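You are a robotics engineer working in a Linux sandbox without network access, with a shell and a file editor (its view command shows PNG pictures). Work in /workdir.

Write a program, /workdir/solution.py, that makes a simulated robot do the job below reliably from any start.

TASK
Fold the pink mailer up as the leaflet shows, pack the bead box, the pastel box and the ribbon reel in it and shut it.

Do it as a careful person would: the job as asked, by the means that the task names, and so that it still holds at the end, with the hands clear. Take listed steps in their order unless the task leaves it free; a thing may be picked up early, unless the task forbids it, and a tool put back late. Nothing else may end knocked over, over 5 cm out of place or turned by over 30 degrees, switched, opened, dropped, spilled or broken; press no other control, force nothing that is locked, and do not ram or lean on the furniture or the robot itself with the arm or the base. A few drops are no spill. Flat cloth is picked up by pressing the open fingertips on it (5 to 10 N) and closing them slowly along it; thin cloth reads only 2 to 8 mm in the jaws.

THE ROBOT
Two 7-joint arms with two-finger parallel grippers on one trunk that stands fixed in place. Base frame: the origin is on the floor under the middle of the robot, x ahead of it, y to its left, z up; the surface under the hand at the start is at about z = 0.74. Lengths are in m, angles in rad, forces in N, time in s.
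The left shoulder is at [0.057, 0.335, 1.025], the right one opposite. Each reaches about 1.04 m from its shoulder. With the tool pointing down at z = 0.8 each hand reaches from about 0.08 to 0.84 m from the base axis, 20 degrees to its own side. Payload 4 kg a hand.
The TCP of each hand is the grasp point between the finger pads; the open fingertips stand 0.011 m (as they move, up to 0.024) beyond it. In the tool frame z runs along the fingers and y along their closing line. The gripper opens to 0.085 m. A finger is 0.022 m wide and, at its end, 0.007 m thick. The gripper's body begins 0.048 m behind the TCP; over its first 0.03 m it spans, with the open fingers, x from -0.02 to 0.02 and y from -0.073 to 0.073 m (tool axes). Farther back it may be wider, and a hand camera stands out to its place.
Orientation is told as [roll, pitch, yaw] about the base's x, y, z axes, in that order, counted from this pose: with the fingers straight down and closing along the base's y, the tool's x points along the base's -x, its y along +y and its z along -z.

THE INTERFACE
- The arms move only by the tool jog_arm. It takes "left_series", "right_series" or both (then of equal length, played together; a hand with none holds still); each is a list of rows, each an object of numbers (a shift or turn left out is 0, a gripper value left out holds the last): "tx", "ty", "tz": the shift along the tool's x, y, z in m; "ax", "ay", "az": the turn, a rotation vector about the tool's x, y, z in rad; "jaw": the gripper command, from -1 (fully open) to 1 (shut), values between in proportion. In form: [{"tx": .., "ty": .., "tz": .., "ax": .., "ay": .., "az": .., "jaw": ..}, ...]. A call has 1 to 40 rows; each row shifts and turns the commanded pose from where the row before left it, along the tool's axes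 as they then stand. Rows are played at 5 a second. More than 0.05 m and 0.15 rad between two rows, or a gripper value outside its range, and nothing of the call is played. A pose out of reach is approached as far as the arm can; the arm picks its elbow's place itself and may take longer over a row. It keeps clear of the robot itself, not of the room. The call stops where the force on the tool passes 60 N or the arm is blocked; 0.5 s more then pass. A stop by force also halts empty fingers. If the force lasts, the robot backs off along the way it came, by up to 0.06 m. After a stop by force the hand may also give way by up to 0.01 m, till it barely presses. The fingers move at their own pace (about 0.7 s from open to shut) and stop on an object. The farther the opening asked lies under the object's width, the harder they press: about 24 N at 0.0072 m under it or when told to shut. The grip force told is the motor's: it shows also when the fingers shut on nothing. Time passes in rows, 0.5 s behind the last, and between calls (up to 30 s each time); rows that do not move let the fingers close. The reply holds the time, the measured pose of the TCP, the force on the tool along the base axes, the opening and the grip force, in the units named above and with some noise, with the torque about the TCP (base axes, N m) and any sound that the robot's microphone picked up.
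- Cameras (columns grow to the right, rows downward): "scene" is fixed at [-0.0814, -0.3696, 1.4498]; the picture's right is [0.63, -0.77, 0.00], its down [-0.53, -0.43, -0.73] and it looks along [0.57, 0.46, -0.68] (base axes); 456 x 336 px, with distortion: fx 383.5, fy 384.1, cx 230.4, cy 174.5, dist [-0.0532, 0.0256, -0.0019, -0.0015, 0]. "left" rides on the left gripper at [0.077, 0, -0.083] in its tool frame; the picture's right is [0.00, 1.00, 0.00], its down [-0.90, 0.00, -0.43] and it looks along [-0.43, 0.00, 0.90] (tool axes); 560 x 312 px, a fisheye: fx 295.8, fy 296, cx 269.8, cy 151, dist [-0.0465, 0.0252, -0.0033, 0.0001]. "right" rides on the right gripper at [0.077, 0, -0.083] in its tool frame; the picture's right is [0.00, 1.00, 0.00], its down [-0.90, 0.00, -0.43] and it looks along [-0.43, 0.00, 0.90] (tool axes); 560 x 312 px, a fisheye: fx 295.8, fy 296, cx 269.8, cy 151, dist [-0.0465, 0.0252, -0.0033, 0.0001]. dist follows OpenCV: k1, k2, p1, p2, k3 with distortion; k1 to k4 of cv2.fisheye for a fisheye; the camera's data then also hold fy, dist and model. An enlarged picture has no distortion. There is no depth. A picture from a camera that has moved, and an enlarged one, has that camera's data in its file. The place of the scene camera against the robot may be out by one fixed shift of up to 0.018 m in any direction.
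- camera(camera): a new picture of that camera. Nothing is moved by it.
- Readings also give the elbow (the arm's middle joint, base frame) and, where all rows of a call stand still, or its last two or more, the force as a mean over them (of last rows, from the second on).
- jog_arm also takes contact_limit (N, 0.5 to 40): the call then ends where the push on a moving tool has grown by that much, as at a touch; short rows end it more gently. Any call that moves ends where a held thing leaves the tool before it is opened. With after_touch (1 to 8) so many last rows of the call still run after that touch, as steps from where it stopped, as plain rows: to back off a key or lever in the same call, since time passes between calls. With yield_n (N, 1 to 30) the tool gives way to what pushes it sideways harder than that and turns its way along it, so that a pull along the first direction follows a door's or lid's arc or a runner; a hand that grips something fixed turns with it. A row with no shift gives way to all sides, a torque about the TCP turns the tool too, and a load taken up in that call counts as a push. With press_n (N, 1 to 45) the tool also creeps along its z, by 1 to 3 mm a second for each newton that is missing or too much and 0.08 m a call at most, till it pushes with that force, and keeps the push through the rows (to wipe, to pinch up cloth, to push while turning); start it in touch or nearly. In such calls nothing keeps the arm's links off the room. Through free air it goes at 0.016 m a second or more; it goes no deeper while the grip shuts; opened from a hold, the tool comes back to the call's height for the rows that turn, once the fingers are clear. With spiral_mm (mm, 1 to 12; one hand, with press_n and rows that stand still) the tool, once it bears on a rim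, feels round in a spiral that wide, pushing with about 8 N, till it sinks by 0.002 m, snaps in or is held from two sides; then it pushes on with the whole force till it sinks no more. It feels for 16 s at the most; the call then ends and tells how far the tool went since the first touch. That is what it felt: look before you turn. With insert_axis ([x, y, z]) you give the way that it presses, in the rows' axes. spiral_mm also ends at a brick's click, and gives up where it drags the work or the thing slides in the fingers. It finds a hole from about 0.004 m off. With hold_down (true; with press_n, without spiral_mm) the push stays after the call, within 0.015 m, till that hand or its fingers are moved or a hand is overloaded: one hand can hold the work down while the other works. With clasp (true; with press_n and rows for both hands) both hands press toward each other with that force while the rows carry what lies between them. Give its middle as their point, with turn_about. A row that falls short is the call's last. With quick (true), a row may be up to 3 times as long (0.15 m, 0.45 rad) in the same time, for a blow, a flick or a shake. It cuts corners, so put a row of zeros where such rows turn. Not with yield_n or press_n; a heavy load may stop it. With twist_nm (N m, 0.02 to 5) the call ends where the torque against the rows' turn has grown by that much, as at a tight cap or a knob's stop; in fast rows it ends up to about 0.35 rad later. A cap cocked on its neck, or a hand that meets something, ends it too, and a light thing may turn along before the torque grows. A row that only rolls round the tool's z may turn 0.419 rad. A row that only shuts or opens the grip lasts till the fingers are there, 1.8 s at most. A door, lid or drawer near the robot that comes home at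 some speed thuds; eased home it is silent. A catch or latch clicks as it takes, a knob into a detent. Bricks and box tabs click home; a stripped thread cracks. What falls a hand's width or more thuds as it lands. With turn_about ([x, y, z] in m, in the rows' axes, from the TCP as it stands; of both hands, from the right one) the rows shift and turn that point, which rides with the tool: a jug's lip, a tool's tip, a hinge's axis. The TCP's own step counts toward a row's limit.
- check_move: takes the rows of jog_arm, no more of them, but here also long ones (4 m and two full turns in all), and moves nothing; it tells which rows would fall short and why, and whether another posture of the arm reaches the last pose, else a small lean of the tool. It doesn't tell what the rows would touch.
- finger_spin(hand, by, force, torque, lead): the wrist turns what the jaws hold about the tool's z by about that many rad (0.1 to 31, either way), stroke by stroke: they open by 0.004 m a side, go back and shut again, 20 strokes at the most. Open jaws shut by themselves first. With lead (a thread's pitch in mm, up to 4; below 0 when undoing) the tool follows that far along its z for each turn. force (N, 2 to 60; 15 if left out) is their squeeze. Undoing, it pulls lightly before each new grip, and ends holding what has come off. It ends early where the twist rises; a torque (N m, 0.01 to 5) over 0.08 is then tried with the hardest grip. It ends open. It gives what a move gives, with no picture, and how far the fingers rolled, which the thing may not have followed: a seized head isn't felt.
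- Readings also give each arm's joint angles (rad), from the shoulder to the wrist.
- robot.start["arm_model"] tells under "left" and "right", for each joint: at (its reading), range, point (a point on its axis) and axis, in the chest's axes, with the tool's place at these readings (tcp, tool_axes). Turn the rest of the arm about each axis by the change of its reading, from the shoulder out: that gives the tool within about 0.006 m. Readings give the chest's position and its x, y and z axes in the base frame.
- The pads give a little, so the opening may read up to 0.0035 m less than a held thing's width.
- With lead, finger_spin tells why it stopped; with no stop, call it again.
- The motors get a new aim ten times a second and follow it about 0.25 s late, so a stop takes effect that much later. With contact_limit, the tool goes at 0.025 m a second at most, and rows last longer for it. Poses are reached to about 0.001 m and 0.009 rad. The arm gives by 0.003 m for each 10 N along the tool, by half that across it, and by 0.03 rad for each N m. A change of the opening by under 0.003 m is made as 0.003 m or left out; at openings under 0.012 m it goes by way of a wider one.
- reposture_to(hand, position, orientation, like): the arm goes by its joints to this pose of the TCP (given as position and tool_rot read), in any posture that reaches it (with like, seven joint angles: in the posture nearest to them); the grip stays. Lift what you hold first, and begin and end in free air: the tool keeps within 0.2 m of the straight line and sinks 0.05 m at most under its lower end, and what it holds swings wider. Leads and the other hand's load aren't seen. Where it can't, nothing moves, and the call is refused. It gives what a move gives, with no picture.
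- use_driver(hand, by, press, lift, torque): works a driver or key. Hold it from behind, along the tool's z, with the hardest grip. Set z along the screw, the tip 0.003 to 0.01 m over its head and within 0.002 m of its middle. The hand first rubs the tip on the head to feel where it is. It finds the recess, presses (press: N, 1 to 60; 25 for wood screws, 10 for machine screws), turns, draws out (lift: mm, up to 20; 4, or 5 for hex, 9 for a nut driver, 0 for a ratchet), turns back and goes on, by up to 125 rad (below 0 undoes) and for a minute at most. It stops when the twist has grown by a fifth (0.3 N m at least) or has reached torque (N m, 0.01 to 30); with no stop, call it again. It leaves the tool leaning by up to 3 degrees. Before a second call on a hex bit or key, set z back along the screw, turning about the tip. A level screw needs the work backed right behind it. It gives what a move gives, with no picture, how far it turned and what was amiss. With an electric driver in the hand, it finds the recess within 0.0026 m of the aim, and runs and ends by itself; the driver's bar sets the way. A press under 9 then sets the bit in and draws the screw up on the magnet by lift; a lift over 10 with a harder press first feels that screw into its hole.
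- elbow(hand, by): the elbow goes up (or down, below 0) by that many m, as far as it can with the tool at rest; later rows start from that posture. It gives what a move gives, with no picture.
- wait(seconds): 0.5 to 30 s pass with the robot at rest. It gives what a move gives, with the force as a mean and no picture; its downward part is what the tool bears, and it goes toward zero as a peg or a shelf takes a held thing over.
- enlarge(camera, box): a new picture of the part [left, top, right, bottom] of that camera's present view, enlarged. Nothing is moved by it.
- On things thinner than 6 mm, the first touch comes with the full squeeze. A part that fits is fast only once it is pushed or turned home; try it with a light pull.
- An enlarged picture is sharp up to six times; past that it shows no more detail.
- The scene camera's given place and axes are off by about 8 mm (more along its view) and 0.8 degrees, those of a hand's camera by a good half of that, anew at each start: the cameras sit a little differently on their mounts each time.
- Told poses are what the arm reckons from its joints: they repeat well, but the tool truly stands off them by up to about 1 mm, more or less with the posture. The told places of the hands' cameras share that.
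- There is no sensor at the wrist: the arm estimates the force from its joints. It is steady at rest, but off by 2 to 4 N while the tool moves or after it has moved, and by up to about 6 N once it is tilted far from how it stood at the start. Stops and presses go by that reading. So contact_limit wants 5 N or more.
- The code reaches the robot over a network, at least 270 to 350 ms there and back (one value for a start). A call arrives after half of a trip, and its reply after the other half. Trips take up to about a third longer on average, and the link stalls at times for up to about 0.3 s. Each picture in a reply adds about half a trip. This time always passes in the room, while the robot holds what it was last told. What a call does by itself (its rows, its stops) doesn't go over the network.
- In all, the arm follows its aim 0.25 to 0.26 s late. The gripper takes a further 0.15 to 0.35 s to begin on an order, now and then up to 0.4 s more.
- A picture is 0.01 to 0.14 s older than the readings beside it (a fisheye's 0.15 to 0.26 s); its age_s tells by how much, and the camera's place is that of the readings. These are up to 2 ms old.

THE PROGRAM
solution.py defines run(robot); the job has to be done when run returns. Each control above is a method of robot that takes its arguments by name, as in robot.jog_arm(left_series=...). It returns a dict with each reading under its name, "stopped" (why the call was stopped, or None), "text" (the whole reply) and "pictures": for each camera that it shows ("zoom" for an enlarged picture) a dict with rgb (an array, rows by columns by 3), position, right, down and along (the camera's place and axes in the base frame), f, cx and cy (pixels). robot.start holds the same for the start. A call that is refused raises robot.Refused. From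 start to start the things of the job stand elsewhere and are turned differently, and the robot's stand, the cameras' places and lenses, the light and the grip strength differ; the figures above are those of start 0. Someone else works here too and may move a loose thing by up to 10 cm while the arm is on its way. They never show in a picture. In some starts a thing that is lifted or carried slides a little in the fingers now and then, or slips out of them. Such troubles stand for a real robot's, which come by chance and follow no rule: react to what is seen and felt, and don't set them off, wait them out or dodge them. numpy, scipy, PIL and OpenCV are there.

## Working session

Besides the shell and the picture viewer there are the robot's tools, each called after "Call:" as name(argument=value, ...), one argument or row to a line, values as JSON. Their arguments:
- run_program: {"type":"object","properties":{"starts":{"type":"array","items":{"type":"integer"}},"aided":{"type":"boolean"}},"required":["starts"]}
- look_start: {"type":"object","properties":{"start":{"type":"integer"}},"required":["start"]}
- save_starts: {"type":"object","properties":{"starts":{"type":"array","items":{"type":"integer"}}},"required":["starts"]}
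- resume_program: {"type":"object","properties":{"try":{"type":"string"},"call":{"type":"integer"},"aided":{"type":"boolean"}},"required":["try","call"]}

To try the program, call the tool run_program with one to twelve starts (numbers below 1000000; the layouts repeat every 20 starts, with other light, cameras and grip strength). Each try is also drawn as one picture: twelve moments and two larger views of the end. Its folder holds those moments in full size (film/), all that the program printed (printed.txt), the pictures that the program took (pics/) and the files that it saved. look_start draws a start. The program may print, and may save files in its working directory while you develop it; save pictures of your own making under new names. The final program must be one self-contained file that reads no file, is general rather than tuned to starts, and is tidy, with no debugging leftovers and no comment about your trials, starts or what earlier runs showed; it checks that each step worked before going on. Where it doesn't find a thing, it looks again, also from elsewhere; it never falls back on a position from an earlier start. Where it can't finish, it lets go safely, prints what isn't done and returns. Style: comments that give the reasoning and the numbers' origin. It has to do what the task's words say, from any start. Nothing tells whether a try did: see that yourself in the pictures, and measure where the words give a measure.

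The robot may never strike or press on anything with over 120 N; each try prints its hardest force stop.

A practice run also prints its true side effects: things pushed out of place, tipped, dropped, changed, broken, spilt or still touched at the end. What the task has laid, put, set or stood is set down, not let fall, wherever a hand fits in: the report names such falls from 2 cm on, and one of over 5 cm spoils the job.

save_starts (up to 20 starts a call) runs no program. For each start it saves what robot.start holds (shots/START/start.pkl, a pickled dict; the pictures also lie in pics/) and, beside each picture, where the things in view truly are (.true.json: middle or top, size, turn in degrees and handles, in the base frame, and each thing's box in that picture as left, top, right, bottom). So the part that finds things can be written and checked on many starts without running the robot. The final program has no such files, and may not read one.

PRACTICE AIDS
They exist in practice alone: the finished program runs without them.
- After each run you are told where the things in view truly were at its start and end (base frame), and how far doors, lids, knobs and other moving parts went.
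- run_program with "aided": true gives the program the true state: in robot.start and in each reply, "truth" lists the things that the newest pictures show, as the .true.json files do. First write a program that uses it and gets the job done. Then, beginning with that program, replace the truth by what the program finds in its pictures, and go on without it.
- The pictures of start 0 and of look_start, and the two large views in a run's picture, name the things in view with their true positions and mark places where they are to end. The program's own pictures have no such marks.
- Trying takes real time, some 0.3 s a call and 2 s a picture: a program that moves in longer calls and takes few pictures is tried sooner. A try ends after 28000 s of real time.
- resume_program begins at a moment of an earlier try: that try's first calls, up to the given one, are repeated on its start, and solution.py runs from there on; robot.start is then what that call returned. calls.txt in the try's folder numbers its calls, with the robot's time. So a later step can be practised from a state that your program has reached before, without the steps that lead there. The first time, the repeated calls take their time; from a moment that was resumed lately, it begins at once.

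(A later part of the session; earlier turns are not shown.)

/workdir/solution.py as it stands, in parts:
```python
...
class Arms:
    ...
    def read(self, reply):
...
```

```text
truly, parts that move: pink mailer right inner wall turns from 90 (shut) to 0 (open) degrees: 0 at the start, 0 to 110.7 on the way, 87.2 at the end; pink mailer right wall top turns from 90 (shut) to 0 (open) degrees: 0 at the start, 0 to 98.5 on the way, 92.1 at the end; pink mailer right front ear turns from 90 (shut) to 0 (open) degrees: -0 at the start, -7.1 to 165.1 on the way, 89.5 at the end; pink mailer right outer wall turns from 90 (shut) to 0 (open) degrees: -0 at the start, -0.1 to 90.4 on the way, 89.6 at the end; pink mailer left back ear turns from 90 (shut) to 0 (open) degrees: 0 at the start, -34 to 159 on the way, 89.5 at the end; pink mailer left lid wing turns from 90 (shut) to 0 (open) degrees: 0 at the start, 0 to 164.4 on the way, 96.5 at the end; pink mailer left inner wall turns from 90 (shut) to 0 (open) degrees: 0 at the start, 0 to 106.8 on the way, 86.5 at the end; pink mailer right back ear turns from 90 (shut) to 0 (open) degrees: 0 at the start, -34 to 158.1 on the way, 89.5 at the end
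The mailer is folded, packed and shut.

start 349: the program ran to its end; ended at 830 s after 394 calls; force stops 0; side effects: none; picture: runs/050_start349/film.png
truly, at the start (base frame, m): pink mailer middle [0.453, 0.079, 0.741], turned 27.0 degrees; bead box middle [0.272, -0.222, 0.749], turned 44.0 degrees; pink mailer inside top [0.451, 0.083, 0.743], turned 27.0 degrees; pastel box middle [0.59, 0.285, 0.748], turned 124.0 degrees; ribbon reel middle [0.504, -0.208, 0.749], turned -17.0 degrees; pink mailer right back ear middle [0.516, 0.212, 0.741], turned to 0.0 degrees (shut 90.0, open 0.0); pink mailer right lid wing middle [0.465, 0.288, 0.741], turned to 0.0 degrees (shut 90.0, open 0.0); pink mailer back wall middle [0.411, 0.16, 0.741], turned to -0.0 degrees (shut 90.0, open 0.0); pink mailer right outer wall middle [0.564, 0.136, 0.741], turned to -0.0 degrees (shut 90.0, open 0.0); pink mailer lid middle [0.371, 0.239, 0.741], turned to -0.0 degrees (shut 90.0, open 0.0); pink mailer right wall top middle [0.595, 0.152, 0.741], turned to 0.0 degrees (shut 90.0, open 0.0); pink mailer right inner wall middle [0.626, 0.168, 0.741], turned to 0.0 degrees (shut 90.0, open 0.0); pink mailer tuck flap middle [0.332, 0.315, 0.741], turned to -0.0 degrees (shut 90.0, open 0.0); pink mailer right front ear middle [0.597, 0.053, 0.741], turned to -0.0 degrees (shut 90.0, open 0.0); pink mailer left lid wing middle [0.277, 0.192, 0.741], turned to 0.0 degrees (shut 90.0, open 0.0); pink mailer left back ear middle [0.309, 0.106, 0.741], turned to 0.0 degrees (shut 90.0, open 0.0)
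truly, at the end (base frame, m): pink mailer right wall top middle [0.466, -0.083, 0.805], turned to 88.8 degrees (shut 90.0, open 0.0); pink mailer left wall top middle [0.464, 0.097, 0.804], turned to 92.7 degrees (shut 90.0, open 0.0); pink mailer right outer wall middle [0.466, -0.086, 0.773], turned to 89.6 degrees (shut 90.0, open 0.0); pink mailer left outer wall middle [0.464, 0.101, 0.773], turned to 89.6 degrees (shut 90.0, open 0.0); pink mailer left front ear middle [0.431, 0.097, 0.772], turned to 89.5 degrees (shut 90.0, open 0.0); pink mailer right inner wall middle [0.466, -0.079, 0.774], turned to 90.5 degrees (shut 90.0, open 0.0); pink mailer right lid wing middle [0.466, -0.072, 0.779], turned to 95.9 degrees (shut 90.0, open 0.0); pink mailer left inner wall middle [0.464, 0.094, 0.773], turned to 86.6 degrees (shut 90.0, open 0.0); pink mailer lid middle [0.465, 0.007, 0.802], turned to 91.2 degrees (shut 90.0, open 0.0); pink mailer front wall middle [0.405, 0.007, 0.773], turned to 89.3 degrees (shut 90.0, open 0.0); pink mailer tuck flap middle [0.408, 0.007, 0.772], turned to 88.4 degrees (shut 90.0, open 0.0); pink mailer back wall middle [0.523, 0.008, 0.773], turned to 91.1 degrees (shut 90.0, open 0.0); owl wing middle [0.488, -0.515, 0.745], turned -76.0 degrees; owl beak middle [0.596, -0.531, 0.745], turned -55.0 degrees; mailer leaflet middle [0.775, 0.016, 0.873], turned -88.0 degrees; owl belly middle [0.448, -0.615, 0.745], turned -114.0 degrees
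truly, parts that move: pink mailer right back ear turns from 90 (shut) to 0 (open) degrees: 0 at the start, -35.3 to 159.2 on the way, 89.5 at the end; pink mailer right lid wing turns from 90 (shut) to 0 (open) degrees: 0 at the start, 0 to 162.9 on the way, 95.9 at the end; pink mailer back wall turns from 90 (shut) to 0 (open) degrees: -0 at the start, -0 to 150.1 on the way, 91.1 at the end; pink mailer right outer wall turns from 90 (shut) to 0 (open) degrees: -0 at the start, -0.1 to 90.4 on the way, 89.6 at the end; pink mailer lid turns from 90 (shut) to 0 (open) degrees: -0 at the start, -3.6 to 91.2 on the way, 91.2 at the end; pink mailer right wall top turns from 90 (shut) to 0 (open) degrees: 0 at the start, 0 to 98.6 on the way, 88.8 at the end; pink mailer right inner wall turns from 90 (shut) to 0 (open) degrees: 0 at the start, 0 to 110.1 on the way, 90.5 at the end; pink mailer tuck flap turns from 90 (shut) to 0 (open) degrees: -0 at the start, -0.2 to 108.3 on the way, 88.4 at the end
The mailer is folded, packed and shut.
```

```bash
cd /workdir; f(){ grep -v "vacated\|under t\|eased\| 95 t\|#.* 100 t\|lifted\|lowered\|upright\|vee\|last 9" runs/050_start$1/notes.txt | sed -e 's/ fL.*fR [^ ]* / /' | cut -c1-170; }; echo == 321; f 321 | sed -n '12,62p'; echo == 334; f 334 | head -16;  echo == 327; f 327 | head -12; echo == 339; f 339 | grep -B3 -A4 trouble; for d in runs/049_* runs/050_*; do echo -n "${d#runs/} "; grep "shut gap" $d/notes.txt | awk '{printf "%s ", $4}'; grep -c unflipped $d/notes.txt; done
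```

```text
== 321
#52 look [414.1  10.8  -1.4] misfit 0.006 t=None | M 412,10,1 y-1 t0 |  || 
#58 bite 10.5 braced 15.6 t=120.4 | M 416,11,0 y-1 t0 | 
#59 lift braced 15.9 t=123.5 | M 419,11,0 y-1 t0 | FW32
#62 lift braced 6.1 t=128.8 | M 419,11,1 y-1 t0 | FW45
#69 look [420.5  10.7  -1.6] misfit 0.006 t=None | M 419,11,0 y-1 t0 | FW82 || F82
#96 short 0.8 t=213.6 | M 420,10,0 y-3 t0 | BW152 FW82 LBE-42 RBE-42
#101 look [422.4   9.1  -2.9] misfit 0.007 t=None | M 420,10,1 y-3 t0 | BW90 FW82 LBE-18 RBE-18 || F82 B91 LBE-17 RBE-20
#108 look [452.3  10.1  -0.4] misfit 0.010 t=None | M 450,10,0 y0 t0 | BW86 FW82 LBE-18 RBE-18 || F83 B87 LBE-17 RBE-20
#117 ears t=271.1 | M 453,9,1 y0 t0 | BW81 LBE81 LFE85 RBE-18
#122 look [453.7   8.   -0.5] misfit 0.003 t=None | M 453,9,0 y0 t0 | BW81 FW83 LBE81 LFE85 RBE-18 || F84 B82 LFE82 LBE84 RBE-20
#124 look [454.    9.   -0.6] misfit 0.009 t=None | M 453,9,0 y0 t0 | BW81 FW83 LBE81 LFE85 RBE-18 || F84 B82 LFE82 LBE86 RBE-19
#133 ears t=320.7 | M 454,9,1 y-1 t0 | BW81 LBE81 LFE84 RBE82 RFE85
#138 look [455.2   9.4  -0.8] misfit 0.009 t=None | M 454,9,0 y-1 t0 | BW81 FW83 LBE81 LFE84 RBE82 RFE85 || F84 B82 LFE83 LBE86 RFE83 RBE86
#160 shut gap 18.4 t=387.8 | M 456,5,4 y-1 t2 | BW86 LBE81 LFE84 RIW80
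#165 pressed t=400.0 | M 456,10,0 y-1 t0 | BW86 LBE81 LFE84 RFE85 RIW60 ROW51 RWT58
#169 look [458.   10.   -0.9] misfit 0.006 t=None | M 456,10,0 y-1 t0 | BW86 FW83 LBE81 LFE84 RBE83 RFE85 RIW51 ROW51 RWT58 || F84 B87 LFE83 LBE86 RFE83 RBE86 RO53 RT55 R
#186 shut gap 15.2 t=449.1 | M 458,7,4 y-1 t2 | BW85 LBE81 LFE84 RIW96 RWT75
#191 pressed t=460.9 | M 458,11,1 y-1 t0 | BW85 LBE81 LFE84 RBE85 RFE85 RIW64 ROW52 RWT54
#195 look [460.5  10.6  -0.8] misfit 0.005 t=None | M 458,11,0 y-1 t0 | BW85 FW83 LBE81 LFE84 RBE83 RFE85 RIW58 ROW52 RWT54 || F84 B86 LFE83 LBE87 RFE83 RBE86 RO53 RT55 R
#212 shut gap 9.6 t=509.5 | M 462,9,4 y-1 t2 | BW85 LBE81 LFE84 RIW110 RWT70
#217 pressed t=521.3 | M 460,12,1 y0 t0 | BW87 LBE81 LFE84
#221 look [461.5  11.5  -0.8] misfit 0.005 t=None | M 461,11,0 y-1 t0 | BW88 LBE81 LFE84 || LFE82 LBE87
#223 look [462.7  11.6  -0.7] misfit 0.005 t=None | M 461,11,0 y-1 t0 | BW88 LBE81 LFE84 || LFE82 LBE88
#242 shut gap 18.8 t=577.1 | M 463,16,6 y0 t3 | BW88 LIW81 LWT85
#247 pressed t=590.1 | M 462,11,1 y-1 t0 | BW88 LBE85 LFE85 LIW57 LOW50 LWT62
#251 look [462.5  10.9  -0.7] misfit 0.008 t=None | M 462,11,0 y-1 t0 | BW88 LBE85 LFE85 LIW51 LOW50 LWT58 || LFE82 LBE88 LO53 LT52 LI55
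#265 shut gap 14.8 t=628.6 | M 463,15,5 y0 t3 | BW88 LIW97 LWT75
#270 pressed t=641.0 | M 462,11,0 y-1 t0 | BW88 LIW102 LWT72
#274 look [462.8  11.4  -0.6] misfit 0.007 t=None | M 462,11,0 y-1 t0 | BW88 LIW102 LWT72 || LFE80 LBE88
#288 shut gap 9.6 t=680.9 | M 463,13,6 y0 t3 | BW88 LIW110 LWT70
#293 pressed t=692.6 | M 462,11,1 y-1 t0 | BW88
#297 look [463.7  11.4  -0.5] misfit 0.007 t=None | M 462,12,0 y0 t0 | BW89 || 
#300 bead box at [ 526.2 -267.3] yaw 55 t=None | M 462,12,0 y0 t0 | BW89 || true [ 525. -268.  749.] -126.0
#303 gripped 42.0 t=714.8 | M 462,12,0 y0 t0 | BW89
#330 set down 3.8 t=747.9 | M 462,12,0 y0 t0 | BW89
#334 look [463.4  11.4  -0.5] misfit 0.008 t=None | M 462,12,0 y0 t0 | BW89 || 
#336 look [464.1  11.5  -0.5] misfit 0.005 t=None | M 462,12,0 y0 t0 | BW89 || 
#339 pastel box at [443.  340.9] yaw 23 t=None | M 462,12,0 y0 t0 | BW89 || true [443. 340. 748.] -67.0
#342 gripped 70.0 t=769.7 | M 462,12,0 y0 t0 | BW89
#368 set down 7.5 t=798.3 | M 462,12,0 y0 t0 | BW89
#372 look [464.3  11.9  -0.5] misfit 0.005 t=None | M 462,12,0 y0 t0 | BW89 || 
#374 look [463.8  11.5  -0.5] misfit 0.008 t=None | M 462,12,0 y0 t0 | BW89 || 
#377 ribbon reel at [ 581.4 -181.1] yaw 0 t=None | M 462,12,0 y0 t0 | BW89 || true [ 580. -181.  749.] 131.0
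#380 gripped 49.6 t=825.8 | M 462,12,0 y0 t0 | BW89
#407 look [463.8  11.7  -0.6] misfit 0.000 t=None | M 462,12,0 y0 t0 | BW89 || 
#429 set down 0.7 t=886.4 | M 462,12,0 y0 t0 | BW89
#433 look [463.9  11.5  -0.4] misfit 0.001 t=None | M 462,12,0 y0 t0 | BW89 || 
#438 tuck gripped 2.8 t=912.3 | M 464,11,1 y0 t0 | BW90
#444 wing in t=943.7 | M 465,10,1 y-1 t0 | BW90 LLW160 LID-3 TF54
#448 look [466.5  11.8  -0.4] misfit 0.001 t=None | M 465,12,0 y0 t0 | BW89 TF54 || T51 LW96
#450 look [466.8  12.3  -0.5] misfit 0.001 t=None | M 465,12,0 y0 t0 | BW89 TF54 || T51 LW97
== 334
#12 survey share 0.95 fitting 2032 table 740.0 t=35.1 | M 405,-157,0 y14 t0 | 
#12 plan [415.   0.] [450.   0.] ['pastel box'] t=35.1 | M 405,-157,0 y14 t0 | 
#14 look [ 405.5 -157.7   13.8] misfit 0.005 t=None | M 405,-157,0 y14 t0 |  || 
#17 pastel box at [497.3 228. ] yaw 68 t=None | M 405,-157,0 y14 t0 |  || true [498. 228. 748.] 158.0
#20 gripped 70.1 t=52.9 | M 405,-157,0 y14 t0 | 
#23 trouble: the left hand has lost its hold t=56.5 | M 405,-157,0 y14 t0 | 
#28 look [ 406.  -158.    13.7] misfit 0.005 t=None | M 405,-157,0 y14 t0 |  || 
#31 pastel box at [517.  267.3] yaw 68 t=None | M 405,-157,0 y14 t0 |  || true [518. 267. 748.] 158.0
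#34 gripped 70.1 t=82.2 | M 405,-157,0 y14 t0 | 
#37 set down 2.1 t=86.8 | M 405,-157,0 y14 t0 | 
#43 look [ 405.6 -157.9   13.8] misfit 0.005 t=None | M 405,-157,0 y14 t0 |  || 
#52 look [417.1   0.8   0.1] misfit 0.001 t=None | M 416,1,0 y0 t0 |  || 
#58 bite 11.8 braced 14.6 t=138.2 | M 420,2,0 y0 t0 | 
#59 lift braced 16.8 t=141.3 | M 423,3,0 y0 t0 | FW31
#62 lift braced 4.5 t=146.3 | M 423,3,1 y0 t0 | FW44
#69 look [423.9   2.4   0.3] misfit 0.001 t=None | M 423,2,1 y0 t0 | FW82 || F83
== 327
#12 survey share 0.94 fitting 1762 table 740.5 t=20.9 | M 489,45,0 y-10 t0 | 
#12 plan [515.   0.] [470.   0.] ['bead box'] t=20.9 | M 489,45,0 y-10 t0 | 
#14 look [490.1  44.2  -9.7] misfit 0.002 t=None | M 489,45,0 y-10 t0 |  || 
#17 bead box at [ 467.1 -296.3] yaw -13 t=None | M 489,45,0 y-10 t0 |  || true [ 467. -297.  749.] 166.0
#20 gripped 32.8 t=37.5 | M 489,45,0 y-10 t0 | 
#20 trouble: the bead box is not square between the fingers t=37.5 | M 489,45,0 y-10 t0 | 
#25 look [489.8  44.6  -9.7] misfit 0.006 t=None | M 489,45,0 y-10 t0 |  || 
#33 look [516.8  -0.5  -0.6] misfit 0.016 t=None | M 516,0,1 y-1 t0 |  || 
#36 ribbon reel at [ 592.1 -239.9] yaw 0 t=None | M 516,0,1 y-1 t0 |  || true [ 592. -240.  749.] 47.0
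#39 gripped 49.7 t=86.4 | M 516,0,1 y-1 t0 | 
#42 set down 1.1 t=91.5 | M 516,0,1 y-1 t0 | 
#47 look [517.9  -0.5  -0.6] misfit 0.016 t=None | M 516,0,1 y-1 t0 |  || 
== 339
#208 look [460.   29.2  -0.4] misfit 0.001 t=None | M 458,30,0 y-1 t0 | BW89 || 
#210 look [459.5  30.6  -0.3] misfit 0.001 t=None | M 458,30,0 y-1 t0 | BW89 || 
#213 pastel box at [630.2 240.6] yaw 153 t=None | M 458,30,0 y-1 t0 | BW89 || true [629. 240. 748.] 63.0
#215 trouble: a finger came down on something t=486.5 | M 458,30,0 y-1 t0 | BW89
#220 look [459.2  30.9  -0.5] misfit 0.001 t=None | M 458,30,0 y-1 t0 | BW89 || 
#226 pastel box at [602.  179.7] yaw 153 t=None | M 458,30,0 y-1 t0 | BW89 || true [604. 180. 748.] 63.0
#229 gripped 69.9 t=526.0 | M 458,30,0 y-1 t0 | BW89
#263 set down 2.4 t=565.2 | M 458,30,0 y-1 t0 | BW89
049_start320 9.2 9.2 0
049_start322 9.2 9.2 0
049_start323 9.2 9.2 0
049_start324 9.2 9.2 0
049_start326 9.2 9.2 0
049_start329 9.2 16.3 0
049_start330 9.2 16.8 9.7 0
049_start331 9.3 9.3 0
049_start332 19.5 13.3 19.1 9.7 0
049_start335 18.0 9.3 13.6 0
049_start336 9.6 9.6 0
049_start337 9.6 9.2 0
050_start321 18.4 15.2 9.6 18.8 14.8 9.6 0
050_start325 9.1 9.6 0
050_start327 9.1 9.1 0
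050_start328 9.1 9.1 0
050_start333 17.2 9.1 18.7 0
050_start334 18.0 12.0 18.7 9.2 0
050_start338 17.3 9.2 9.2 0
050_start339 9.2 9.2 0
050_start344 9.2 9.2 0
050_start349 9.2 9.2 0
050_start351 9.6 18.7 9.1 0
050_start356 9.2 9.6 0
```

```bash
cd /workdir && cat dev/final.sh && bash dev/final.sh && wc solution.py && grep -n "note\b\|note(" solution.py | head; python3 -c "import ast;ast.parse(open('solution.py').read())"; grep -n "open(\|pickle\|truth\|start [0-9]\|trial\|debug" solution.py | head -20
```

```text
#!/bin/bash
# builds the tidy single file
cd /workdir; cat src/[a-z]_*.py | grep -v '^\s*self\.note(' > solution.py; python3 -m py_compile solution.py; grep -n "note" solution.py
851:    """The hands' work on the mailer. Each move notes in box.folds what it expects to have done."""
 1765 11709 89578 solution.py
```

```bash
cd /workdir && cp solution.py dev/final_v2.py && sed -n 1,420p solution.py
```

```text
"""Folds the pink mailer, packs the bead box, the pastel box and the ribbon reel, and shuts it.

The order is the leaflet's: front and back wall, the four ears, the two rolled side walls, and,
once the goods are in, the tuck flap, the wings and the lid.

Card springs back: a crease that is bent to some angle and held there for a few seconds comes to
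rest at about 0.6 of it. So each flap is bent far past where it belongs, and then stays there by
itself. One hand can thus do all the bending while the other holds the mailer.

After each step a hand's camera looks down, a model of the mailer's panels is fitted to the
picture, and the step is done over unless the fit shows that it has worked.
"""
import contextlib
import copy
import re

import numpy as np
import cv2
from scipy import ndimage, optimize
from scipy.spatial import cKDTree
from scipy.spatial.transform import Rotation

# All lengths in this file are mm and all angles degrees; metres and radians appear only in Arms.
HANDS = ("left", "right")
SIDE = {"left": 1, "right": -1}
OTHER = {"left": "right", "right": "left"}
FINGERS_DOWN = np.diag([-1.0, 1.0, -1.0])
SHOULDER = np.array([57.0, 335.0, 1025.0])


class Trouble(Exception):
    """What is seen or felt shows that a step has not worked."""


def vec(*parts):
    return np.array(parts, float)


def sin(a):
    return np.sin(np.radians(a))


def cos(a):
    return np.cos(np.radians(a))


def wrap(a):
    return (a + 180) % 360 - 180


def turned(axis, angle):
    return Rotation.from_rotvec(np.asarray(axis, float) * angle, degrees=True).as_matrix()


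def yawed(angle):
    return turned((0, 0, 1), angle)


# ---------------------------------------------------------------------------------------------
# Hand poses
#
# A pose is [x, y, z, yaw, lean_x, lean_y, gap]: the point midway between the fingertips' ends,
# the turn about the fingers, how far the wrist is tipped toward +x and +y, and the opening.
# Yaw is not wrapped, so that going from pose to pose winds the wrist the way it can go.
# At yaw 0 the jaws close along y and the camera is on the robot's side.
# ---------------------------------------------------------------------------------------------

def pose(x, y, z, yaw=0, lean=(0, 0), gap=0):
    return vec(x, y, z, yaw, lean[0], lean[1], gap)


def axes(p):
    """The tool's axes, as columns."""
    return turned((-p[5], p[4], 0), 1) @ yawed(p[3]) @ FINGERS_DOWN


def attitude(tool_axes, near_yaw):
    """Yaw and lean of given tool axes."""
    up = -tool_axes[:, 2]
    lean = up[:2] / max(np.hypot(*up[:2]), 1e-9) * np.degrees(np.arctan2(np.hypot(*up[:2]), up[2]))
    flat = turned((-lean[1], lean[0], 0), -1) @ tool_axes @ FINGERS_DOWN
    return vec(near_yaw + wrap(np.degrees(np.arctan2(flat[1, 0], flat[0, 0])) - near_yaw), *lean)


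def tip_length(gap):
    """The fingers swing on 57 mm links: their ends lie 23.6 mm beyond the TCP when shut, 11 open."""
    return np.sqrt(57.15 ** 2 - (max(gap, 0) / 2 - 6.3) ** 2) - 33.2


def shifted(p, x=0, y=0, z=0, gap=None):
    q = p + vec(x, y, z, 0, 0, 0, 0)
    if gap is not None:
        q[6] = gap
    return q


def withdrawn(p, by, gap=None):
    """The pose drawn back along the fingers."""
    return shifted(p, *(-by * axes(p)[:, 2]), gap=gap)


def swung(p, about, axis, angle):
    """The pose turned about a line."""
    turn = turned(axis, angle)
    return vec(*(about + turn @ (p[:3] - about)), *attitude(turn @ axes(p), p[3]), p[6])


def mirrored(p, side):
    """Steps are written for the left side (side 1) and mirrored for the right (-1)."""
    return p * vec(1, side, 1, side, 1, side, 1)


def with_point(local, at, yaw=0, lean=(0, 0), gap=0):
    """The pose that puts a point of the fingers (tool axes, from between their ends) at a place."""
    p = pose(*at, yaw, lean, gap)
    return shifted(p, *(-axes(p) @ np.asarray(local, float)))


# The shut fingers' end is 22 x 14 mm; 5.5 mm behind it their backs make it 25 mm thick.
TIP_CORNERS = np.array([(x, s * y, z) for x in (-11, 11) for s in (-1, 1) for y, z in ((7, 0), (12.5, -5.5))])


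def touching(point, normal, yaw=0, lean=(0, 0)):
    """The pose in which the shut fingertips just touch a face (normal pointing out) over a point."""
    p = pose(*point, yaw, lean)
    return shifted(p, *(normal * np.max(-TIP_CORNERS @ axes(p).T @ normal)))


def hand_balls(p):
    """Middles and radii of balls that together cover fingers, links, body, camera and wrist.

    The sizes are the gripper's given ones and, farther back, those that the scene camera shows.
    """
    jaw = p[6] / 2 + 6
    balls = np.array([(x, s * y, -back, radius) for s in (-1, 1) for x, y, back, radius in (
        (0, jaw, 8, 12), (0, jaw, 28, 12), (0, jaw + 12, 55, 20), (0, 52, 82, 22), (0, 0, 125, 42),
        (75, 0, 120, 26), (-38, 0, 125, 24), (45, 25, 175, 36), (0, 0, 178, 47), (0, 0, 230, 47))])
    return balls[:, :3] @ axes(p).T + p[:3], balls[:, 3]


def wrist_span(p, side):
    """The wrist lies 333 mm up the hand. It can be 245 to 735 mm from its shoulder."""
    return np.linalg.norm(withdrawn(p, 333)[:3] - SHOULDER * (1, side, 1))


def ramp(t, knots, values):
    """Piecewise linear blend of values (numbers or tuples) given at the knots."""
    values = np.asarray(values, float)
    if values.ndim == 1:
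        return float(np.interp(t, knots, values))
    return np.array([np.interp(t, knots, column) for column in values.T])


class Arms:
    """Plays poses (base frame) on the robot and keeps its latest readings.

    Rows are steps from the commanded pose, which is kept in aim; the measured one is in at.
    For a hand that holds something, holding gives the gap under which that thing must be gone.
    """

    def __init__(self, robot):
        self.robot = robot
        self.aim = {h: pose(0, 0, 0) for h in HANDS}
        self.at, self.force, self.joints, self.holding = {}, {}, {}, {}
        self.heard = ""
        self.read(robot.start)
        self.aim = {h: self.at[h].copy() for h in HANDS}

    def read(self, reply):
        self.heard += reply.get("heard", "")
        for h in HANDS:
            if h + "_position" in reply:
                tool = Rotation.from_euler("xyz", reply[h + "_tool_rot"]).as_matrix() @ FINGERS_DOWN
                gap = 1000 * reply[h + "_finger_gap"]
                tips = 1000 * np.array(reply[h + "_position"]) + tool[:, 2] * tip_length(gap)
                self.at[h] = vec(*tips, *attitude(tool, self.aim[h][3]), gap)
                self.force[h], self.joints[h] = np.array(reply[h + "_force"]), reply[h + "_joint angles"]
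        return reply

    @staticmethod
    def tcp(p):
        tool = axes(p)
        return p[:3] - tool[:, 2] * tip_length(p[6]), tool

    def row(self, a, b):
        """The row of jog_arm that leads from one pose to another."""
        (p, tool), (q, then) = self.tcp(a), self.tcp(b)
        values = [*(tool.T @ (q - p) / 1000), *Rotation.from_matrix(tool.T @ then).as_rotvec(),
                  np.clip(1 - b[6] / 42.5, -1, 1)]
        return {k: float(v) for k, v in zip(("tx", "ty", "tz", "ax", "ay", "az", "jaw"), values)}

    def pieces(self, a, b, step, turn):
        """How many rows lead from a to b. A pure roll may turn 0.419 rad a row instead of 0.15."""
        d = b - a
        if np.abs(d[[0, 1, 2, 4, 5, 6]]).max() < 1e-6:
            return max(1, int(np.ceil(abs(d[3]) / (2.7 * turn))))
        for n in range(1, 400):
            rows = [self.row(a + d * t, a + d * (t + 1 / n)) for t in (0, 0.5 - 0.5 / n, 1 - 1 / n)]
            longest = 1000 * max(np.linalg.norm([r["tx"], r["ty"], r["tz"]]) for r in rows)
            widest = np.degrees(max(np.linalg.norm([r["ax"], r["ay"], r["az"]]) for r in rows))
            if abs(d[3]) / n < 20 and longest <= step and widest <= turn:
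                break
        return n

    def play(self, ways, step=40, turn=7.5, **options):
        """Moves hands through lists of poses, in step with each other. Returns why it stopped, if so.

        A row covers at most step mm and turn degrees, which sets the speed. A pose that is
        repeated gives the fingers 0.2 s more to open or shut.
        """
        length = max(len(w) for w in ways.values())
        ways = {h: [self.aim[h]] + list(w) + [w[-1]] * (length - len(w)) for h, w in ways.items()}
        paths = {h: [w[0]] for h, w in ways.items()}
        for i in range(length):
            n = max(self.pieces(w[i], w[i + 1], step, turn) for w in ways.values())
            for h, w in ways.items():
                paths[h] += [w[i] + (w[i + 1] - w[i]) * (k + 1) / n for k in range(n)]
        paths = {h: p[1:] for h, p in paths.items()}
        while any(paths.values()):
            rows = {h + "_series": [self.row(a, b) for a, b in zip([self.aim[h]] + p, p[:40])] for h, p in paths.items()}
            reply = self.robot.jog_arm(**rows, **options)
            stopped, done = reply["stopped"], 40
            # Card that slides along a closing finger passes for a lost grip: the move just goes on.
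            if stopped and "left the tool" in stopped:
                stopped, done = None, int(re.search(r"row (\d+)", stopped).group(1))
            for h, path in paths.items():
                self.aim[h] = path[:done][-1].copy()
            self.read(reply)
            for h in paths:
                if reply["stopped"] or "press_n" in options:
                    self.settle(h, 1)
                paths[h] = paths[h][done:]
            self.check_grips()
            if stopped:
                return stopped
        return None

    def check_grips(self):
        for hand, least in list(self.holding.items()):
            if self.at[hand][6] < least:
                del self.holding[hand]
                raise Trouble("the %s hand has lost its hold" % hand)

    def settle(self, hand, share):
        """Takes the reached pose for the commanded one, which the robot resets at stops and limits."""
        self.aim[hand][:6] += share * (self.at[hand] - self.aim[hand])[:6]

    def travel(self, ways, step=40):
        """A move that ends in free air, where the reached pose shows the true command.

        Poses are reached to about 1 mm; a larger miss means that the arm was held at a limit.
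        """
        for _ in range(3):
            stopped = self.play(ways, step)
            off = {h: np.linalg.norm(self.at[h][:3] - w[-1][:3]) for h, w in ways.items()}
            for h in ways:
                self.settle(h, 1 if off[h] > 2 else 0.4)
            if stopped:
                raise Trouble("a move was stopped: " + stopped)
            ways = {h: w[-1:] for h, w in ways.items() if off[h] > 2.5}
            if not ways:
                return
        raise Trouble("a pose is out of reach")

    def straighten(self, hand, p):
        """Goes to a pose in the usual elbow-up posture, with the wrist wound as the yaw says, if it can."""
        position, tool = self.tcp(shifted(p, gap=self.at[hand][6]))
        # These are about the joint angles of a hand that points down over its half of the table.
        like = [-0.5, 0.5, -0.85, 1.5, 0.35, 1.25, float(2.7 - np.radians(SIDE[hand] * p[3]))]
        with contextlib.suppress(self.robot.Refused):
            reply = self.robot.reposture_to(
                hand=hand, position=[float(c) / 1000 for c in position], like=like,
                orientation=[float(c) for c in Rotation.from_matrix(tool @ FINGERS_DOWN).as_euler("xyz")])
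            self.aim[hand][:6] = p[:6]
            self.read(reply)
            self.settle(hand, 0.4)

    def flipped(self, hand):
        """Whether the wrist of a hand that points down is bent the unusual way.

        That can happen wherever it passes straight, and leaves the last joint half a turn from
        where the moves count on it.
        """
        return self.joints[hand][5] < 0

    def feel(self, hand, target, limit=6):
        """Moves toward a pose until something is touched; tells whether that happened.

        The force reading wanders by up to 4 N in motion, hence a limit of 6 N or more.
        """
        return bool(self.play({hand: [target]}, step=4, contact_limit=limit))

    def press(self, hand, newtons):
        """Presses straight down and keeps doing so while the other hand works."""
        down = [float(c) for c in axes(self.aim[hand]).T @ vec(0, 0, -1)]
        self.play({hand: [self.aim[hand].copy()] * 3}, press_n=newtons, hold_down=True, insert_axis=down)

    def wait(self, seconds):
        self.read(self.robot.wait(seconds=seconds))

    def picture(self, camera):
        return self.read(self.robot.camera(camera=camera))["pictures"][camera]


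# ---------------------------------------------------------------------------------------------
# The mailer
#
# Its frame lies on the table under the middle of the floor panel, x toward the lid, y to the
# left. The outline was measured on overhead pictures of the flat blank. The card is 3 mm thick
# and hinges in its middle plane.
# ---------------------------------------------------------------------------------------------

CARD = 3.0
# Where in the flat blank each panel's crease lies, and where the blank ends.
WALL_X, LID_X, TUCK_X, END_X = 58.8, 122.0, 236.1, 291.0
EAR_Y, WING_Y, OUTER_Y, TOP_Y, INNER_Y, FLAP_Y = 90.0, 82.0, 93.3, 156.3, 163.1, 222.5
# The height of the folded walls over the table.
RIM = 66.0


def panel_table():
    """name: (parent, a point of the hinge, its axis, outline in the flat blank)"""
    def both(half):
        return half + [(x, -y) for x, y in half[::-1]]

    def across(half, side):
        return [(x, y * side) for x, y in half + [(-x, y) for x, y in half[::-1]]]

    notch = [(-LID_X + 10 * cos(a), 10 * sin(a)) for a in (90, 60, 30, 0)]
    corner = [(END_X - 22 + 22 * cos(a), 55 + 22 * sin(a)) for a in (90, 67.5, 45, 22.5, 0)]
    ear = [(120.5, 90), (118.5, 119), (104, 144), (66, 144), (62, 140), (61.5, 90)]
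    wing = [(124, 82), (131, 103), (148, 121), (172, 135), (209, 135), (228, 82)]
    inner = [(56, INNER_Y), (53, FLAP_Y), (42, FLAP_Y), (41, 226), (21, 226), (20, FLAP_Y)]
    table = {
        "floor": (None, (0, 0), (0, 1, 0), both([(-WALL_X, OUTER_Y), (WALL_X, OUTER_Y)])),
        "front": ("floor", (-WALL_X, 0), (0, 1, 0), both([(-WALL_X, EAR_Y), (-LID_X, EAR_Y)] + notch)),
        "back": ("floor", (WALL_X, 0), (0, -1, 0), both([(WALL_X, EAR_Y), (LID_X, EAR_Y)])),
        "lid": ("back", (LID_X, 0), (0, -1, 0), both([(LID_X, WING_Y), (TUCK_X, WING_Y)])),
        "tuck": ("lid", (TUCK_X, 0), (0, -1, 0), both([(TUCK_X, 77)] + corner)),
    }
    for name, s in SIDE.items():
        axis = (s, 0, 0)
        table[name + " front ear"] = ("front", (0, s * EAR_Y), axis, [(-x, s * y) for x, y in ear])
        table[name + " back ear"] = ("back", (0, s * EAR_Y), axis, [(x, s * y) for x, y in ear])
        table[name + " wing"] = ("lid", (0, s * WING_Y), axis, [(x, s * y) for x, y in wing])
        table[name + " outer"] = ("floor", (0, s * OUTER_Y), axis, across([(60, OUTER_Y), (60, TOP_Y)], s))
        table[name + " top"] = (name + " outer", (0, s * TOP_Y), axis, across([(58, TOP_Y), (58, INNER_Y)], s))
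        table[name + " inner"] = (name + " top", (0, s * INNER_Y), axis, across(inner, s))
    return table


PANELS = panel_table()


def panel_places(folds):
    """Turn and shift of each panel, from the flat blank to the mailer folded by these angles."""
    places = {}
    for name, (parent, point, axis, _) in PANELS.items():
        turn, shift = places[parent] if parent else (np.eye(3), np.zeros(3))
        hinge, fold = vec(*point, CARD / 2), turned(axis, folds.get(name, 0))
        places[name] = (turn @ fold, turn @ (hinge - fold @ hinge) + shift)
    return places


def outer_face(name, x, y, folds):
    """Where a point of the blank's underside is once folded, and the way that face then looks."""
    turn, shift = panel_places(folds)[name]
    return turn @ vec(x, y, 0) + shift, -turn[:, 2]


class Mailer:
    """Where the mailer is taken to stand, and the angle of each crease (0 flat, 90 as in the shut box)."""

    def __init__(self, x, y, yaw, table):
        self.x, self.y, self.yaw, self.table = x, y, yaw, table
        self.folds = dict.fromkeys(PANELS, 0)

    def point(self, points):
        return np.asarray(points, float) @ yawed(self.yaw).T + (self.x, self.y, self.table)

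    def base(self, p, side=1):
        """A pose in the mailer's frame as one in the base frame."""
        p = mirrored(p, side)
        return vec(*self.point(p[:3]), p[3] + self.yaw, *(yawed(self.yaw)[:2, :2] @ p[4:6]), p[6])

    def local(self, p, side=1):
        """A pose in the base frame as one in the mailer's frame."""
        back = yawed(-self.yaw)
        return mirrored(vec(*(back @ (p[:3] - (self.x, self.y, self.table))), p[3] - self.yaw,
                            *(back[:2, :2] @ p[4:6]), p[6]), side)


# ---------------------------------------------------------------------------------------------
# Seeing
#
# Things are found by fitting their known shape to the line where their colour gives way to the
# table's wood. A shape is a list of closed rings of points that together cover its body.
# ---------------------------------------------------------------------------------------------

# The border found between a bright colour and wood lies this many pixels outside the true edge.
BLEED = 0.9


def ring(corners, spacing=7):
    """A closed outline with points every few mm."""
    corners = np.asarray(corners, float)
    return np.vstack([np.linspace(a, b, int(np.linalg.norm(b - a) / spacing) + 1, endpoint=False)
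                      for a, b in zip(corners, np.roll(corners, -1, axis=0))])


def at_height(points, z):
    return np.concatenate([points, np.full(points.shape[:-1] + (1,), float(z))], axis=-1)


PANEL_RINGS = [(name, at_height(ring(panel[3]), z)) for name, panel in PANELS.items() for z in (0, CARD)]


def mailer_shape(box):
    places = panel_places(box.folds)
    turn, shift = yawed(box.yaw), vec(box.x, box.y, box.table)
```

Call:
run_program(
  starts=[400,401,402,403,404,405,406,407,408,409,410,411],
)

```text
start 400: the program ran to its end; ended at 776 s after 359 calls; force stops 0; side effects: none; picture: runs/051_start400/film.png
truly, at the start (base frame, m): pink mailer middle [0.395, 0.078, 0.741], turned -73.0 degrees; bead box middle [0.291, -0.147, 0.749], turned -56.0 degrees; pink mailer inside top [0.399, 0.08, 0.743], turned -73.0 degrees; pastel box middle [0.413, 0.37, 0.748], turned -97.0 degrees; ribbon reel middle [0.409, -0.231, 0.749], turned 136.0 degrees; pink mailer right inner wall middle [0.453, -0.107, 0.741], turned to 0.0 degrees (shut 90.0, open 0.0); pink mailer right wall top middle [0.442, -0.074, 0.741], turned to 0.0 degrees (shut 90.0, open 0.0); pink mailer right outer wall middle [0.432, -0.041, 0.741], turned to -0.0 degrees (shut 90.0, open 0.0); pink mailer right back ear middle [0.514, -0.006, 0.741], turned to 0.0 degrees (shut 90.0, open 0.0); pink mailer left lid wing middle [0.535, 0.232, 0.741], turned to 0.0 degrees (shut 90.0, open 0.0); pink mailer left back ear middle [0.445, 0.216, 0.741], turned to 0.0 degrees (shut 90.0, open 0.0); pink mailer right front ear middle [0.344, -0.059, 0.741], turned to -0.0 degrees (shut 90.0, open 0.0); pink mailer lid middle [0.566, 0.132, 0.741], turned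 to -0.0 degrees (shut 90.0, open 0.0); pink mailer back wall middle [0.481, 0.105, 0.741], turned to -0.0 degrees (shut 90.0, open 0.0); pink mailer left outer wall middle [0.358, 0.198, 0.741], turned to -0.0 degrees (shut 90.0, open 0.0); pink mailer left wall top middle [0.347, 0.231, 0.741], turned to 0.0 degrees (shut 90.0, open 0.0)
truly, at the end (base frame, m): pink mailer right wall top middle [0.456, -0.086, 0.804], turned to 92.4 degrees (shut 90.0, open 0.0); pink mailer left wall top middle [0.461, 0.095, 0.805], turned to 89.4 degrees (shut 90.0, open 0.0); pink mailer right outer wall middle [0.456, -0.089, 0.773], turned to 89.6 degrees (shut 90.0, open 0.0); pink mailer left outer wall middle [0.462, 0.098, 0.773], turned to 89.6 degrees (shut 90.0, open 0.0); pink mailer left front ear middle [0.428, 0.095, 0.772], turned to 89.5 degrees (shut 90.0, open 0.0); pink mailer right lid wing middle [0.457, -0.075, 0.779], turned to 95.6 degrees (shut 90.0, open 0.0); pink mailer right inner wall middle [0.456, -0.082, 0.773], turned to 87.0 degrees (shut 90.0, open 0.0); pink mailer left inner wall middle [0.461, 0.091, 0.774], turned to 90.0 degrees (shut 90.0, open 0.0); pink mailer lid middle [0.459, 0.004, 0.802], turned to 90.9 degrees (shut 90.0, open 0.0); pink mailer tuck flap middle [0.402, 0.006, 0.772], turned to 88.7 degrees (shut 90.0, open 0.0); pink mailer front wall middle [0.399, 0.006, 0.773], turned to 89.3 degrees (shut 90.0, open 0.0); pink mailer back wall middle [0.517, 0.003, 0.773], turned to 91.1 degrees (shut 90.0, open 0.0); owl wing middle [0.488, -0.515, 0.745], turned -76.0 degrees; mailer leaflet middle [0.787, 0.02, 0.873], turned -90.0 degrees; owl belly middle [0.448, -0.615, 0.745], turned -114.0 degrees
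truly, parts that move: pink mailer right inner wall turns from 90 (shut) to 0 (open) degrees: 0 at the start, 0 to 109.9 on the way, 87 at the end; pink mailer right wall top turns from 90 (shut) to 0 (open) degrees: 0 at the start, 0 to 98.9 on the way, 92.4 at the end; pink mailer right outer wall turns from 90 (shut) to 0 (open) degrees: -0 at the start, -0.1 to 90.4 on the way, 89.6 at the end; pink mailer right back ear turns from 90 (shut) to 0 (open) degrees: 0 at the start, -29.1 to 159.6 on the way, 89.5 at the end; pink mailer left lid wing turns from 90 (shut) to 0 (open) degrees: 0 at the start, 0 to 161.1 on the way, 94.6 at the end; pink mailer left back ear turns from 90 (shut) to 0 (open) degrees: 0 at the start, -29.1 to 156.4 on the way, 89.5 at the end; pink mailer right front ear turns from 90 (shut) to 0 (open) degrees: -0 at the start, -5.3 to 163.7 on the way, 89.5 at the end; pink mailer lid turns from 90 (shut) to 0 (open) degrees: -0 at the start, -3.8 to 90.9 on the way, 90.9 at the end
The mailer is folded, packed and shut.

start 401: the program ran to its end; ended at 838 s after 384 calls; force stops 0; side effects: none; picture: runs/051_start401/film.png
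truly, at the start (base frame, m): pink mailer middle [0.341, 0.018, 0.741], turned -92.0 degrees; bead box middle [0.488, -0.245, 0.749], turned -156.0 degrees; pink mailer inside top [0.345, 0.018, 0.743], turned -92.0 degrees; pastel box middle [0.445, 0.274, 0.748], turned -97.0 degrees; ribbon reel middle [0.58, -0.181, 0.749], turned 131.0 degrees; pink mailer left lid wing middle [0.524, 0.118, 0.741], turned to 0.0 degrees (shut 90.0, open 0.0); pink mailer left back ear middle [0.434, 0.131, 0.741], turned to 0.0 degrees (shut 90.0, open 0.0); pink mailer right lid wing middle [0.519, -0.092, 0.741], turned to 0.0 degrees (shut 90.0, open 0.0); pink mailer right back ear middle [0.427, -0.101, 0.741], turned to 0.0 degrees (shut 90.0, open 0.0); pink mailer left inner wall middle [0.347, 0.212, 0.741], turned to 0.0 degrees (shut 90.0, open 0.0); pink mailer left wall top middle [0.346, 0.178, 0.741], turned to 0.0 degrees (shut 90.0, open 0.0); pink mailer left outer wall middle [0.345, 0.143, 0.741], turned to -0.0 degrees (shut 90.0, open 0.0); pink mailer right inner wall middle [0.336, -0.176, 0.741], turned to 0.0 degrees (shut 90.0, open 0.0); pink mailer right wall top middle [0.337, -0.142, 0.741], turned to 0.0 degrees (shut 90.0, open 0.0); pink mailer lid middle [0.521, 0.013, 0.741], turned to -0.0 degrees (shut 90.0, open 0.0); pink mailer right outer wall middle [0.338, -0.107, 0.741], turned to -0.0 degrees (shut 90.0, open 0.0)
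truly, at the end (base frame, m): pink mailer right wall top middle [0.474, -0.075, 0.805], turned to 86.1 degrees (shut 90.0, open 0.0); pink mailer left wall top middle [0.477, 0.105, 0.804], turned to 92.8 degrees (shut 90.0, open 0.0); pink mailer right outer wall middle [0.474, -0.078, 0.773], turned to 89.6 degrees (shut 90.0, open 0.0); pink mailer left outer wall middle [0.477, 0.109, 0.773], turned to 89.6 degrees (shut 90.0, open 0.0); pink mailer left front ear middle [0.443, 0.106, 0.772], turned to 89.5 degrees (shut 90.0, open 0.0); pink mailer right inner wall middle [0.474, -0.071, 0.774], turned to 93.2 degrees (shut 90.0, open 0.0); pink mailer right lid wing middle [0.474, -0.065, 0.779], turned to 95.4 degrees (shut 90.0, open 0.0); pink mailer left inner wall middle [0.477, 0.101, 0.773], turned to 86.6 degrees (shut 90.0, open 0.0); pink mailer lid middle [0.475, 0.015, 0.802], turned to 91.1 degrees (shut 90.0, open 0.0); pink mailer front wall middle [0.416, 0.016, 0.773], turned to 89.2 degrees (shut 90.0, open 0.0); pink mailer tuck flap middle [0.419, 0.016, 0.772], turned to 88.5 degrees (shut 90.0, open 0.0); pink mailer back wall middle [0.533, 0.014, 0.773], turned to 91.2 degrees (shut 90.0, open 0.0); owl wing middle [0.538, -0.465, 0.745], turned -76.0 degrees; owl beak middle [0.646, -0.481, 0.745], turned -55.0 degrees; owl belly middle [0.498, -0.565, 0.745], turned -114.0 degrees; mailer leaflet middle [0.827, 0.044, 0.873], turned -89.0 degrees
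truly, parts that move: pink mailer left lid wing turns from 90 (shut) to 0 (open) degrees: 0 at the start, 0 to 161.2 on the way, 94.9 at the end; pink mailer left back ear turns from 90 (shut) to 0 (open) degrees: 0 at the start, -33.9 to 155.9 on the way, 89.5 at the end; pink mailer right lid wing turns from 90 (shut) to 0 (open) degrees: 0 at the start, 0 to 161.9 on the way, 95.4 at the end; pink mailer right back ear turns from 90 (shut) to 0 (open) degrees: 0 at the start, -33.9 to 159.7 on the way, 89.5 at the end; pink mailer left inner wall turns from 90 (shut) to 0 (open) degrees: 0 at the start, 0 to 109.6 on the way, 86.6 at the end; pink mailer left wall top turns from 90 (shut) to 0 (open) degrees: 0 at the start, 0 to 99.5 on the way, 92.8 at the end; pink mailer left outer wall turns from 90 (shut) to 0 (open) degrees: -0 at the start, -0 to 90.4 on the way, 89.6 at the end; pink mailer right inner wall turns from 90 (shut) to 0 (open) degrees: 0 at the start, -0.2 to 110.2 on the way, 93.2 at the end
Trouble with the back wall: the right hand has lost its hold.
The mailer is folded, packed and shut.

start 402: the program ran to its end; ended at 836 s after 404 calls; force stops 0; side effects: none; picture: runs/051_start402/film.png
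truly, at the start (base frame, m): pink mailer middle [0.412, -0.027, 0.741], turned -113.0 degrees; bead box middle [0.516, -0.326, 0.749], turned 83.0 degrees; pink mailer inside top [0.416, -0.028, 0.743], turned -113.0 degrees; pastel box middle [0.51, 0.293, 0.748], turned 12.0 degrees; ribbon reel middle [0.436, -0.28, 0.749], turned -162.0 degrees; pink mailer left inner wall middle [0.486, 0.153, 0.741], turned to 0.0 degrees (shut 90.0, open 0.0); pink mailer left wall top middle [0.473, 0.121, 0.741], turned to 0.0 degrees (shut 90.0, open 0.0); pink mailer left outer wall middle [0.46, 0.089, 0.741], turned to -0.0 degrees (shut 90.0, open 0.0); pink mailer left back ear middle [0.539, 0.046, 0.741], turned to 0.0 degrees (shut 90.0, open 0.0); pink mailer right lid wing middle [0.538, -0.193, 0.741], turned to 0.0 degrees (shut 90.0, open 0.0); pink mailer right back ear middle [0.45, -0.168, 0.741], turned to 0.0 degrees (shut 90.0, open 0.0); pink mailer left front ear middle [0.374, 0.115, 0.741], turned to -0.0 degrees (shut 90.0, open 0.0); pink mailer left lid wing middle [0.619, 0.002, 0.741], turned to 0.0 degrees (shut 90.0, open 0.0); pink mailer right wall top middle [0.351, -0.174, 0.741], turned to 0.0 degrees (shut 90.0, open 0.0); pink mailer right inner wall middle [0.337, -0.206, 0.741], turned to 0.0 degrees (shut 90.0, open 0.0); pink mailer right outer wall middle [0.364, -0.142, 0.741], turned to -0.0 degrees (shut 90.0, open 0.0)
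truly, at the end (base frame, m): pink mailer right wall top middle [0.464, -0.094, 0.805], turned to 89.8 degrees (shut 90.0, open 0.0); pink mailer left wall top middle [0.465, 0.086, 0.804], turned to 92.9 degrees (shut 90.0, open 0.0); pink mailer right outer wall middle [0.464, -0.097, 0.773], turned to 89.6 degrees (shut 90.0, open 0.0); pink mailer left outer wall middle [0.465, 0.09, 0.773], turned to 89.6 degrees (shut 90.0, open 0.0); pink mailer left front ear middle [0.432, 0.087, 0.772], turned to 89.5 degrees (shut 90.0, open 0.0); pink mailer right inner wall middle [0.464, -0.09, 0.774], turned to 89.5 degrees (shut 90.0, open 0.0); pink mailer right lid wing middle [0.465, -0.083, 0.779], turned to 95.7 degrees (shut 90.0, open 0.0); pink mailer left inner wall middle [0.465, 0.083, 0.773], turned to 86.4 degrees (shut 90.0, open 0.0); pink mailer lid middle [0.465, -0.004, 0.802], turned to 91.2 degrees (shut 90.0, open 0.0); pink mailer front wall middle [0.405, -0.003, 0.773], turned to 89.2 degrees (shut 90.0, open 0.0); pink mailer tuck flap middle [0.408, -0.003, 0.772], turned to 88.4 degrees (shut 90.0, open 0.0); pink mailer back wall middle [0.523, -0.004, 0.773], turned to 91.1 degrees (shut 90.0, open 0.0); owl wing middle [0.538, -0.515, 0.745], turned -76.0 degrees; owl beak middle [0.646, -0.531, 0.745], turned -55.0 degrees; owl belly middle [0.498, -0.615, 0.745], turned -114.0 degrees
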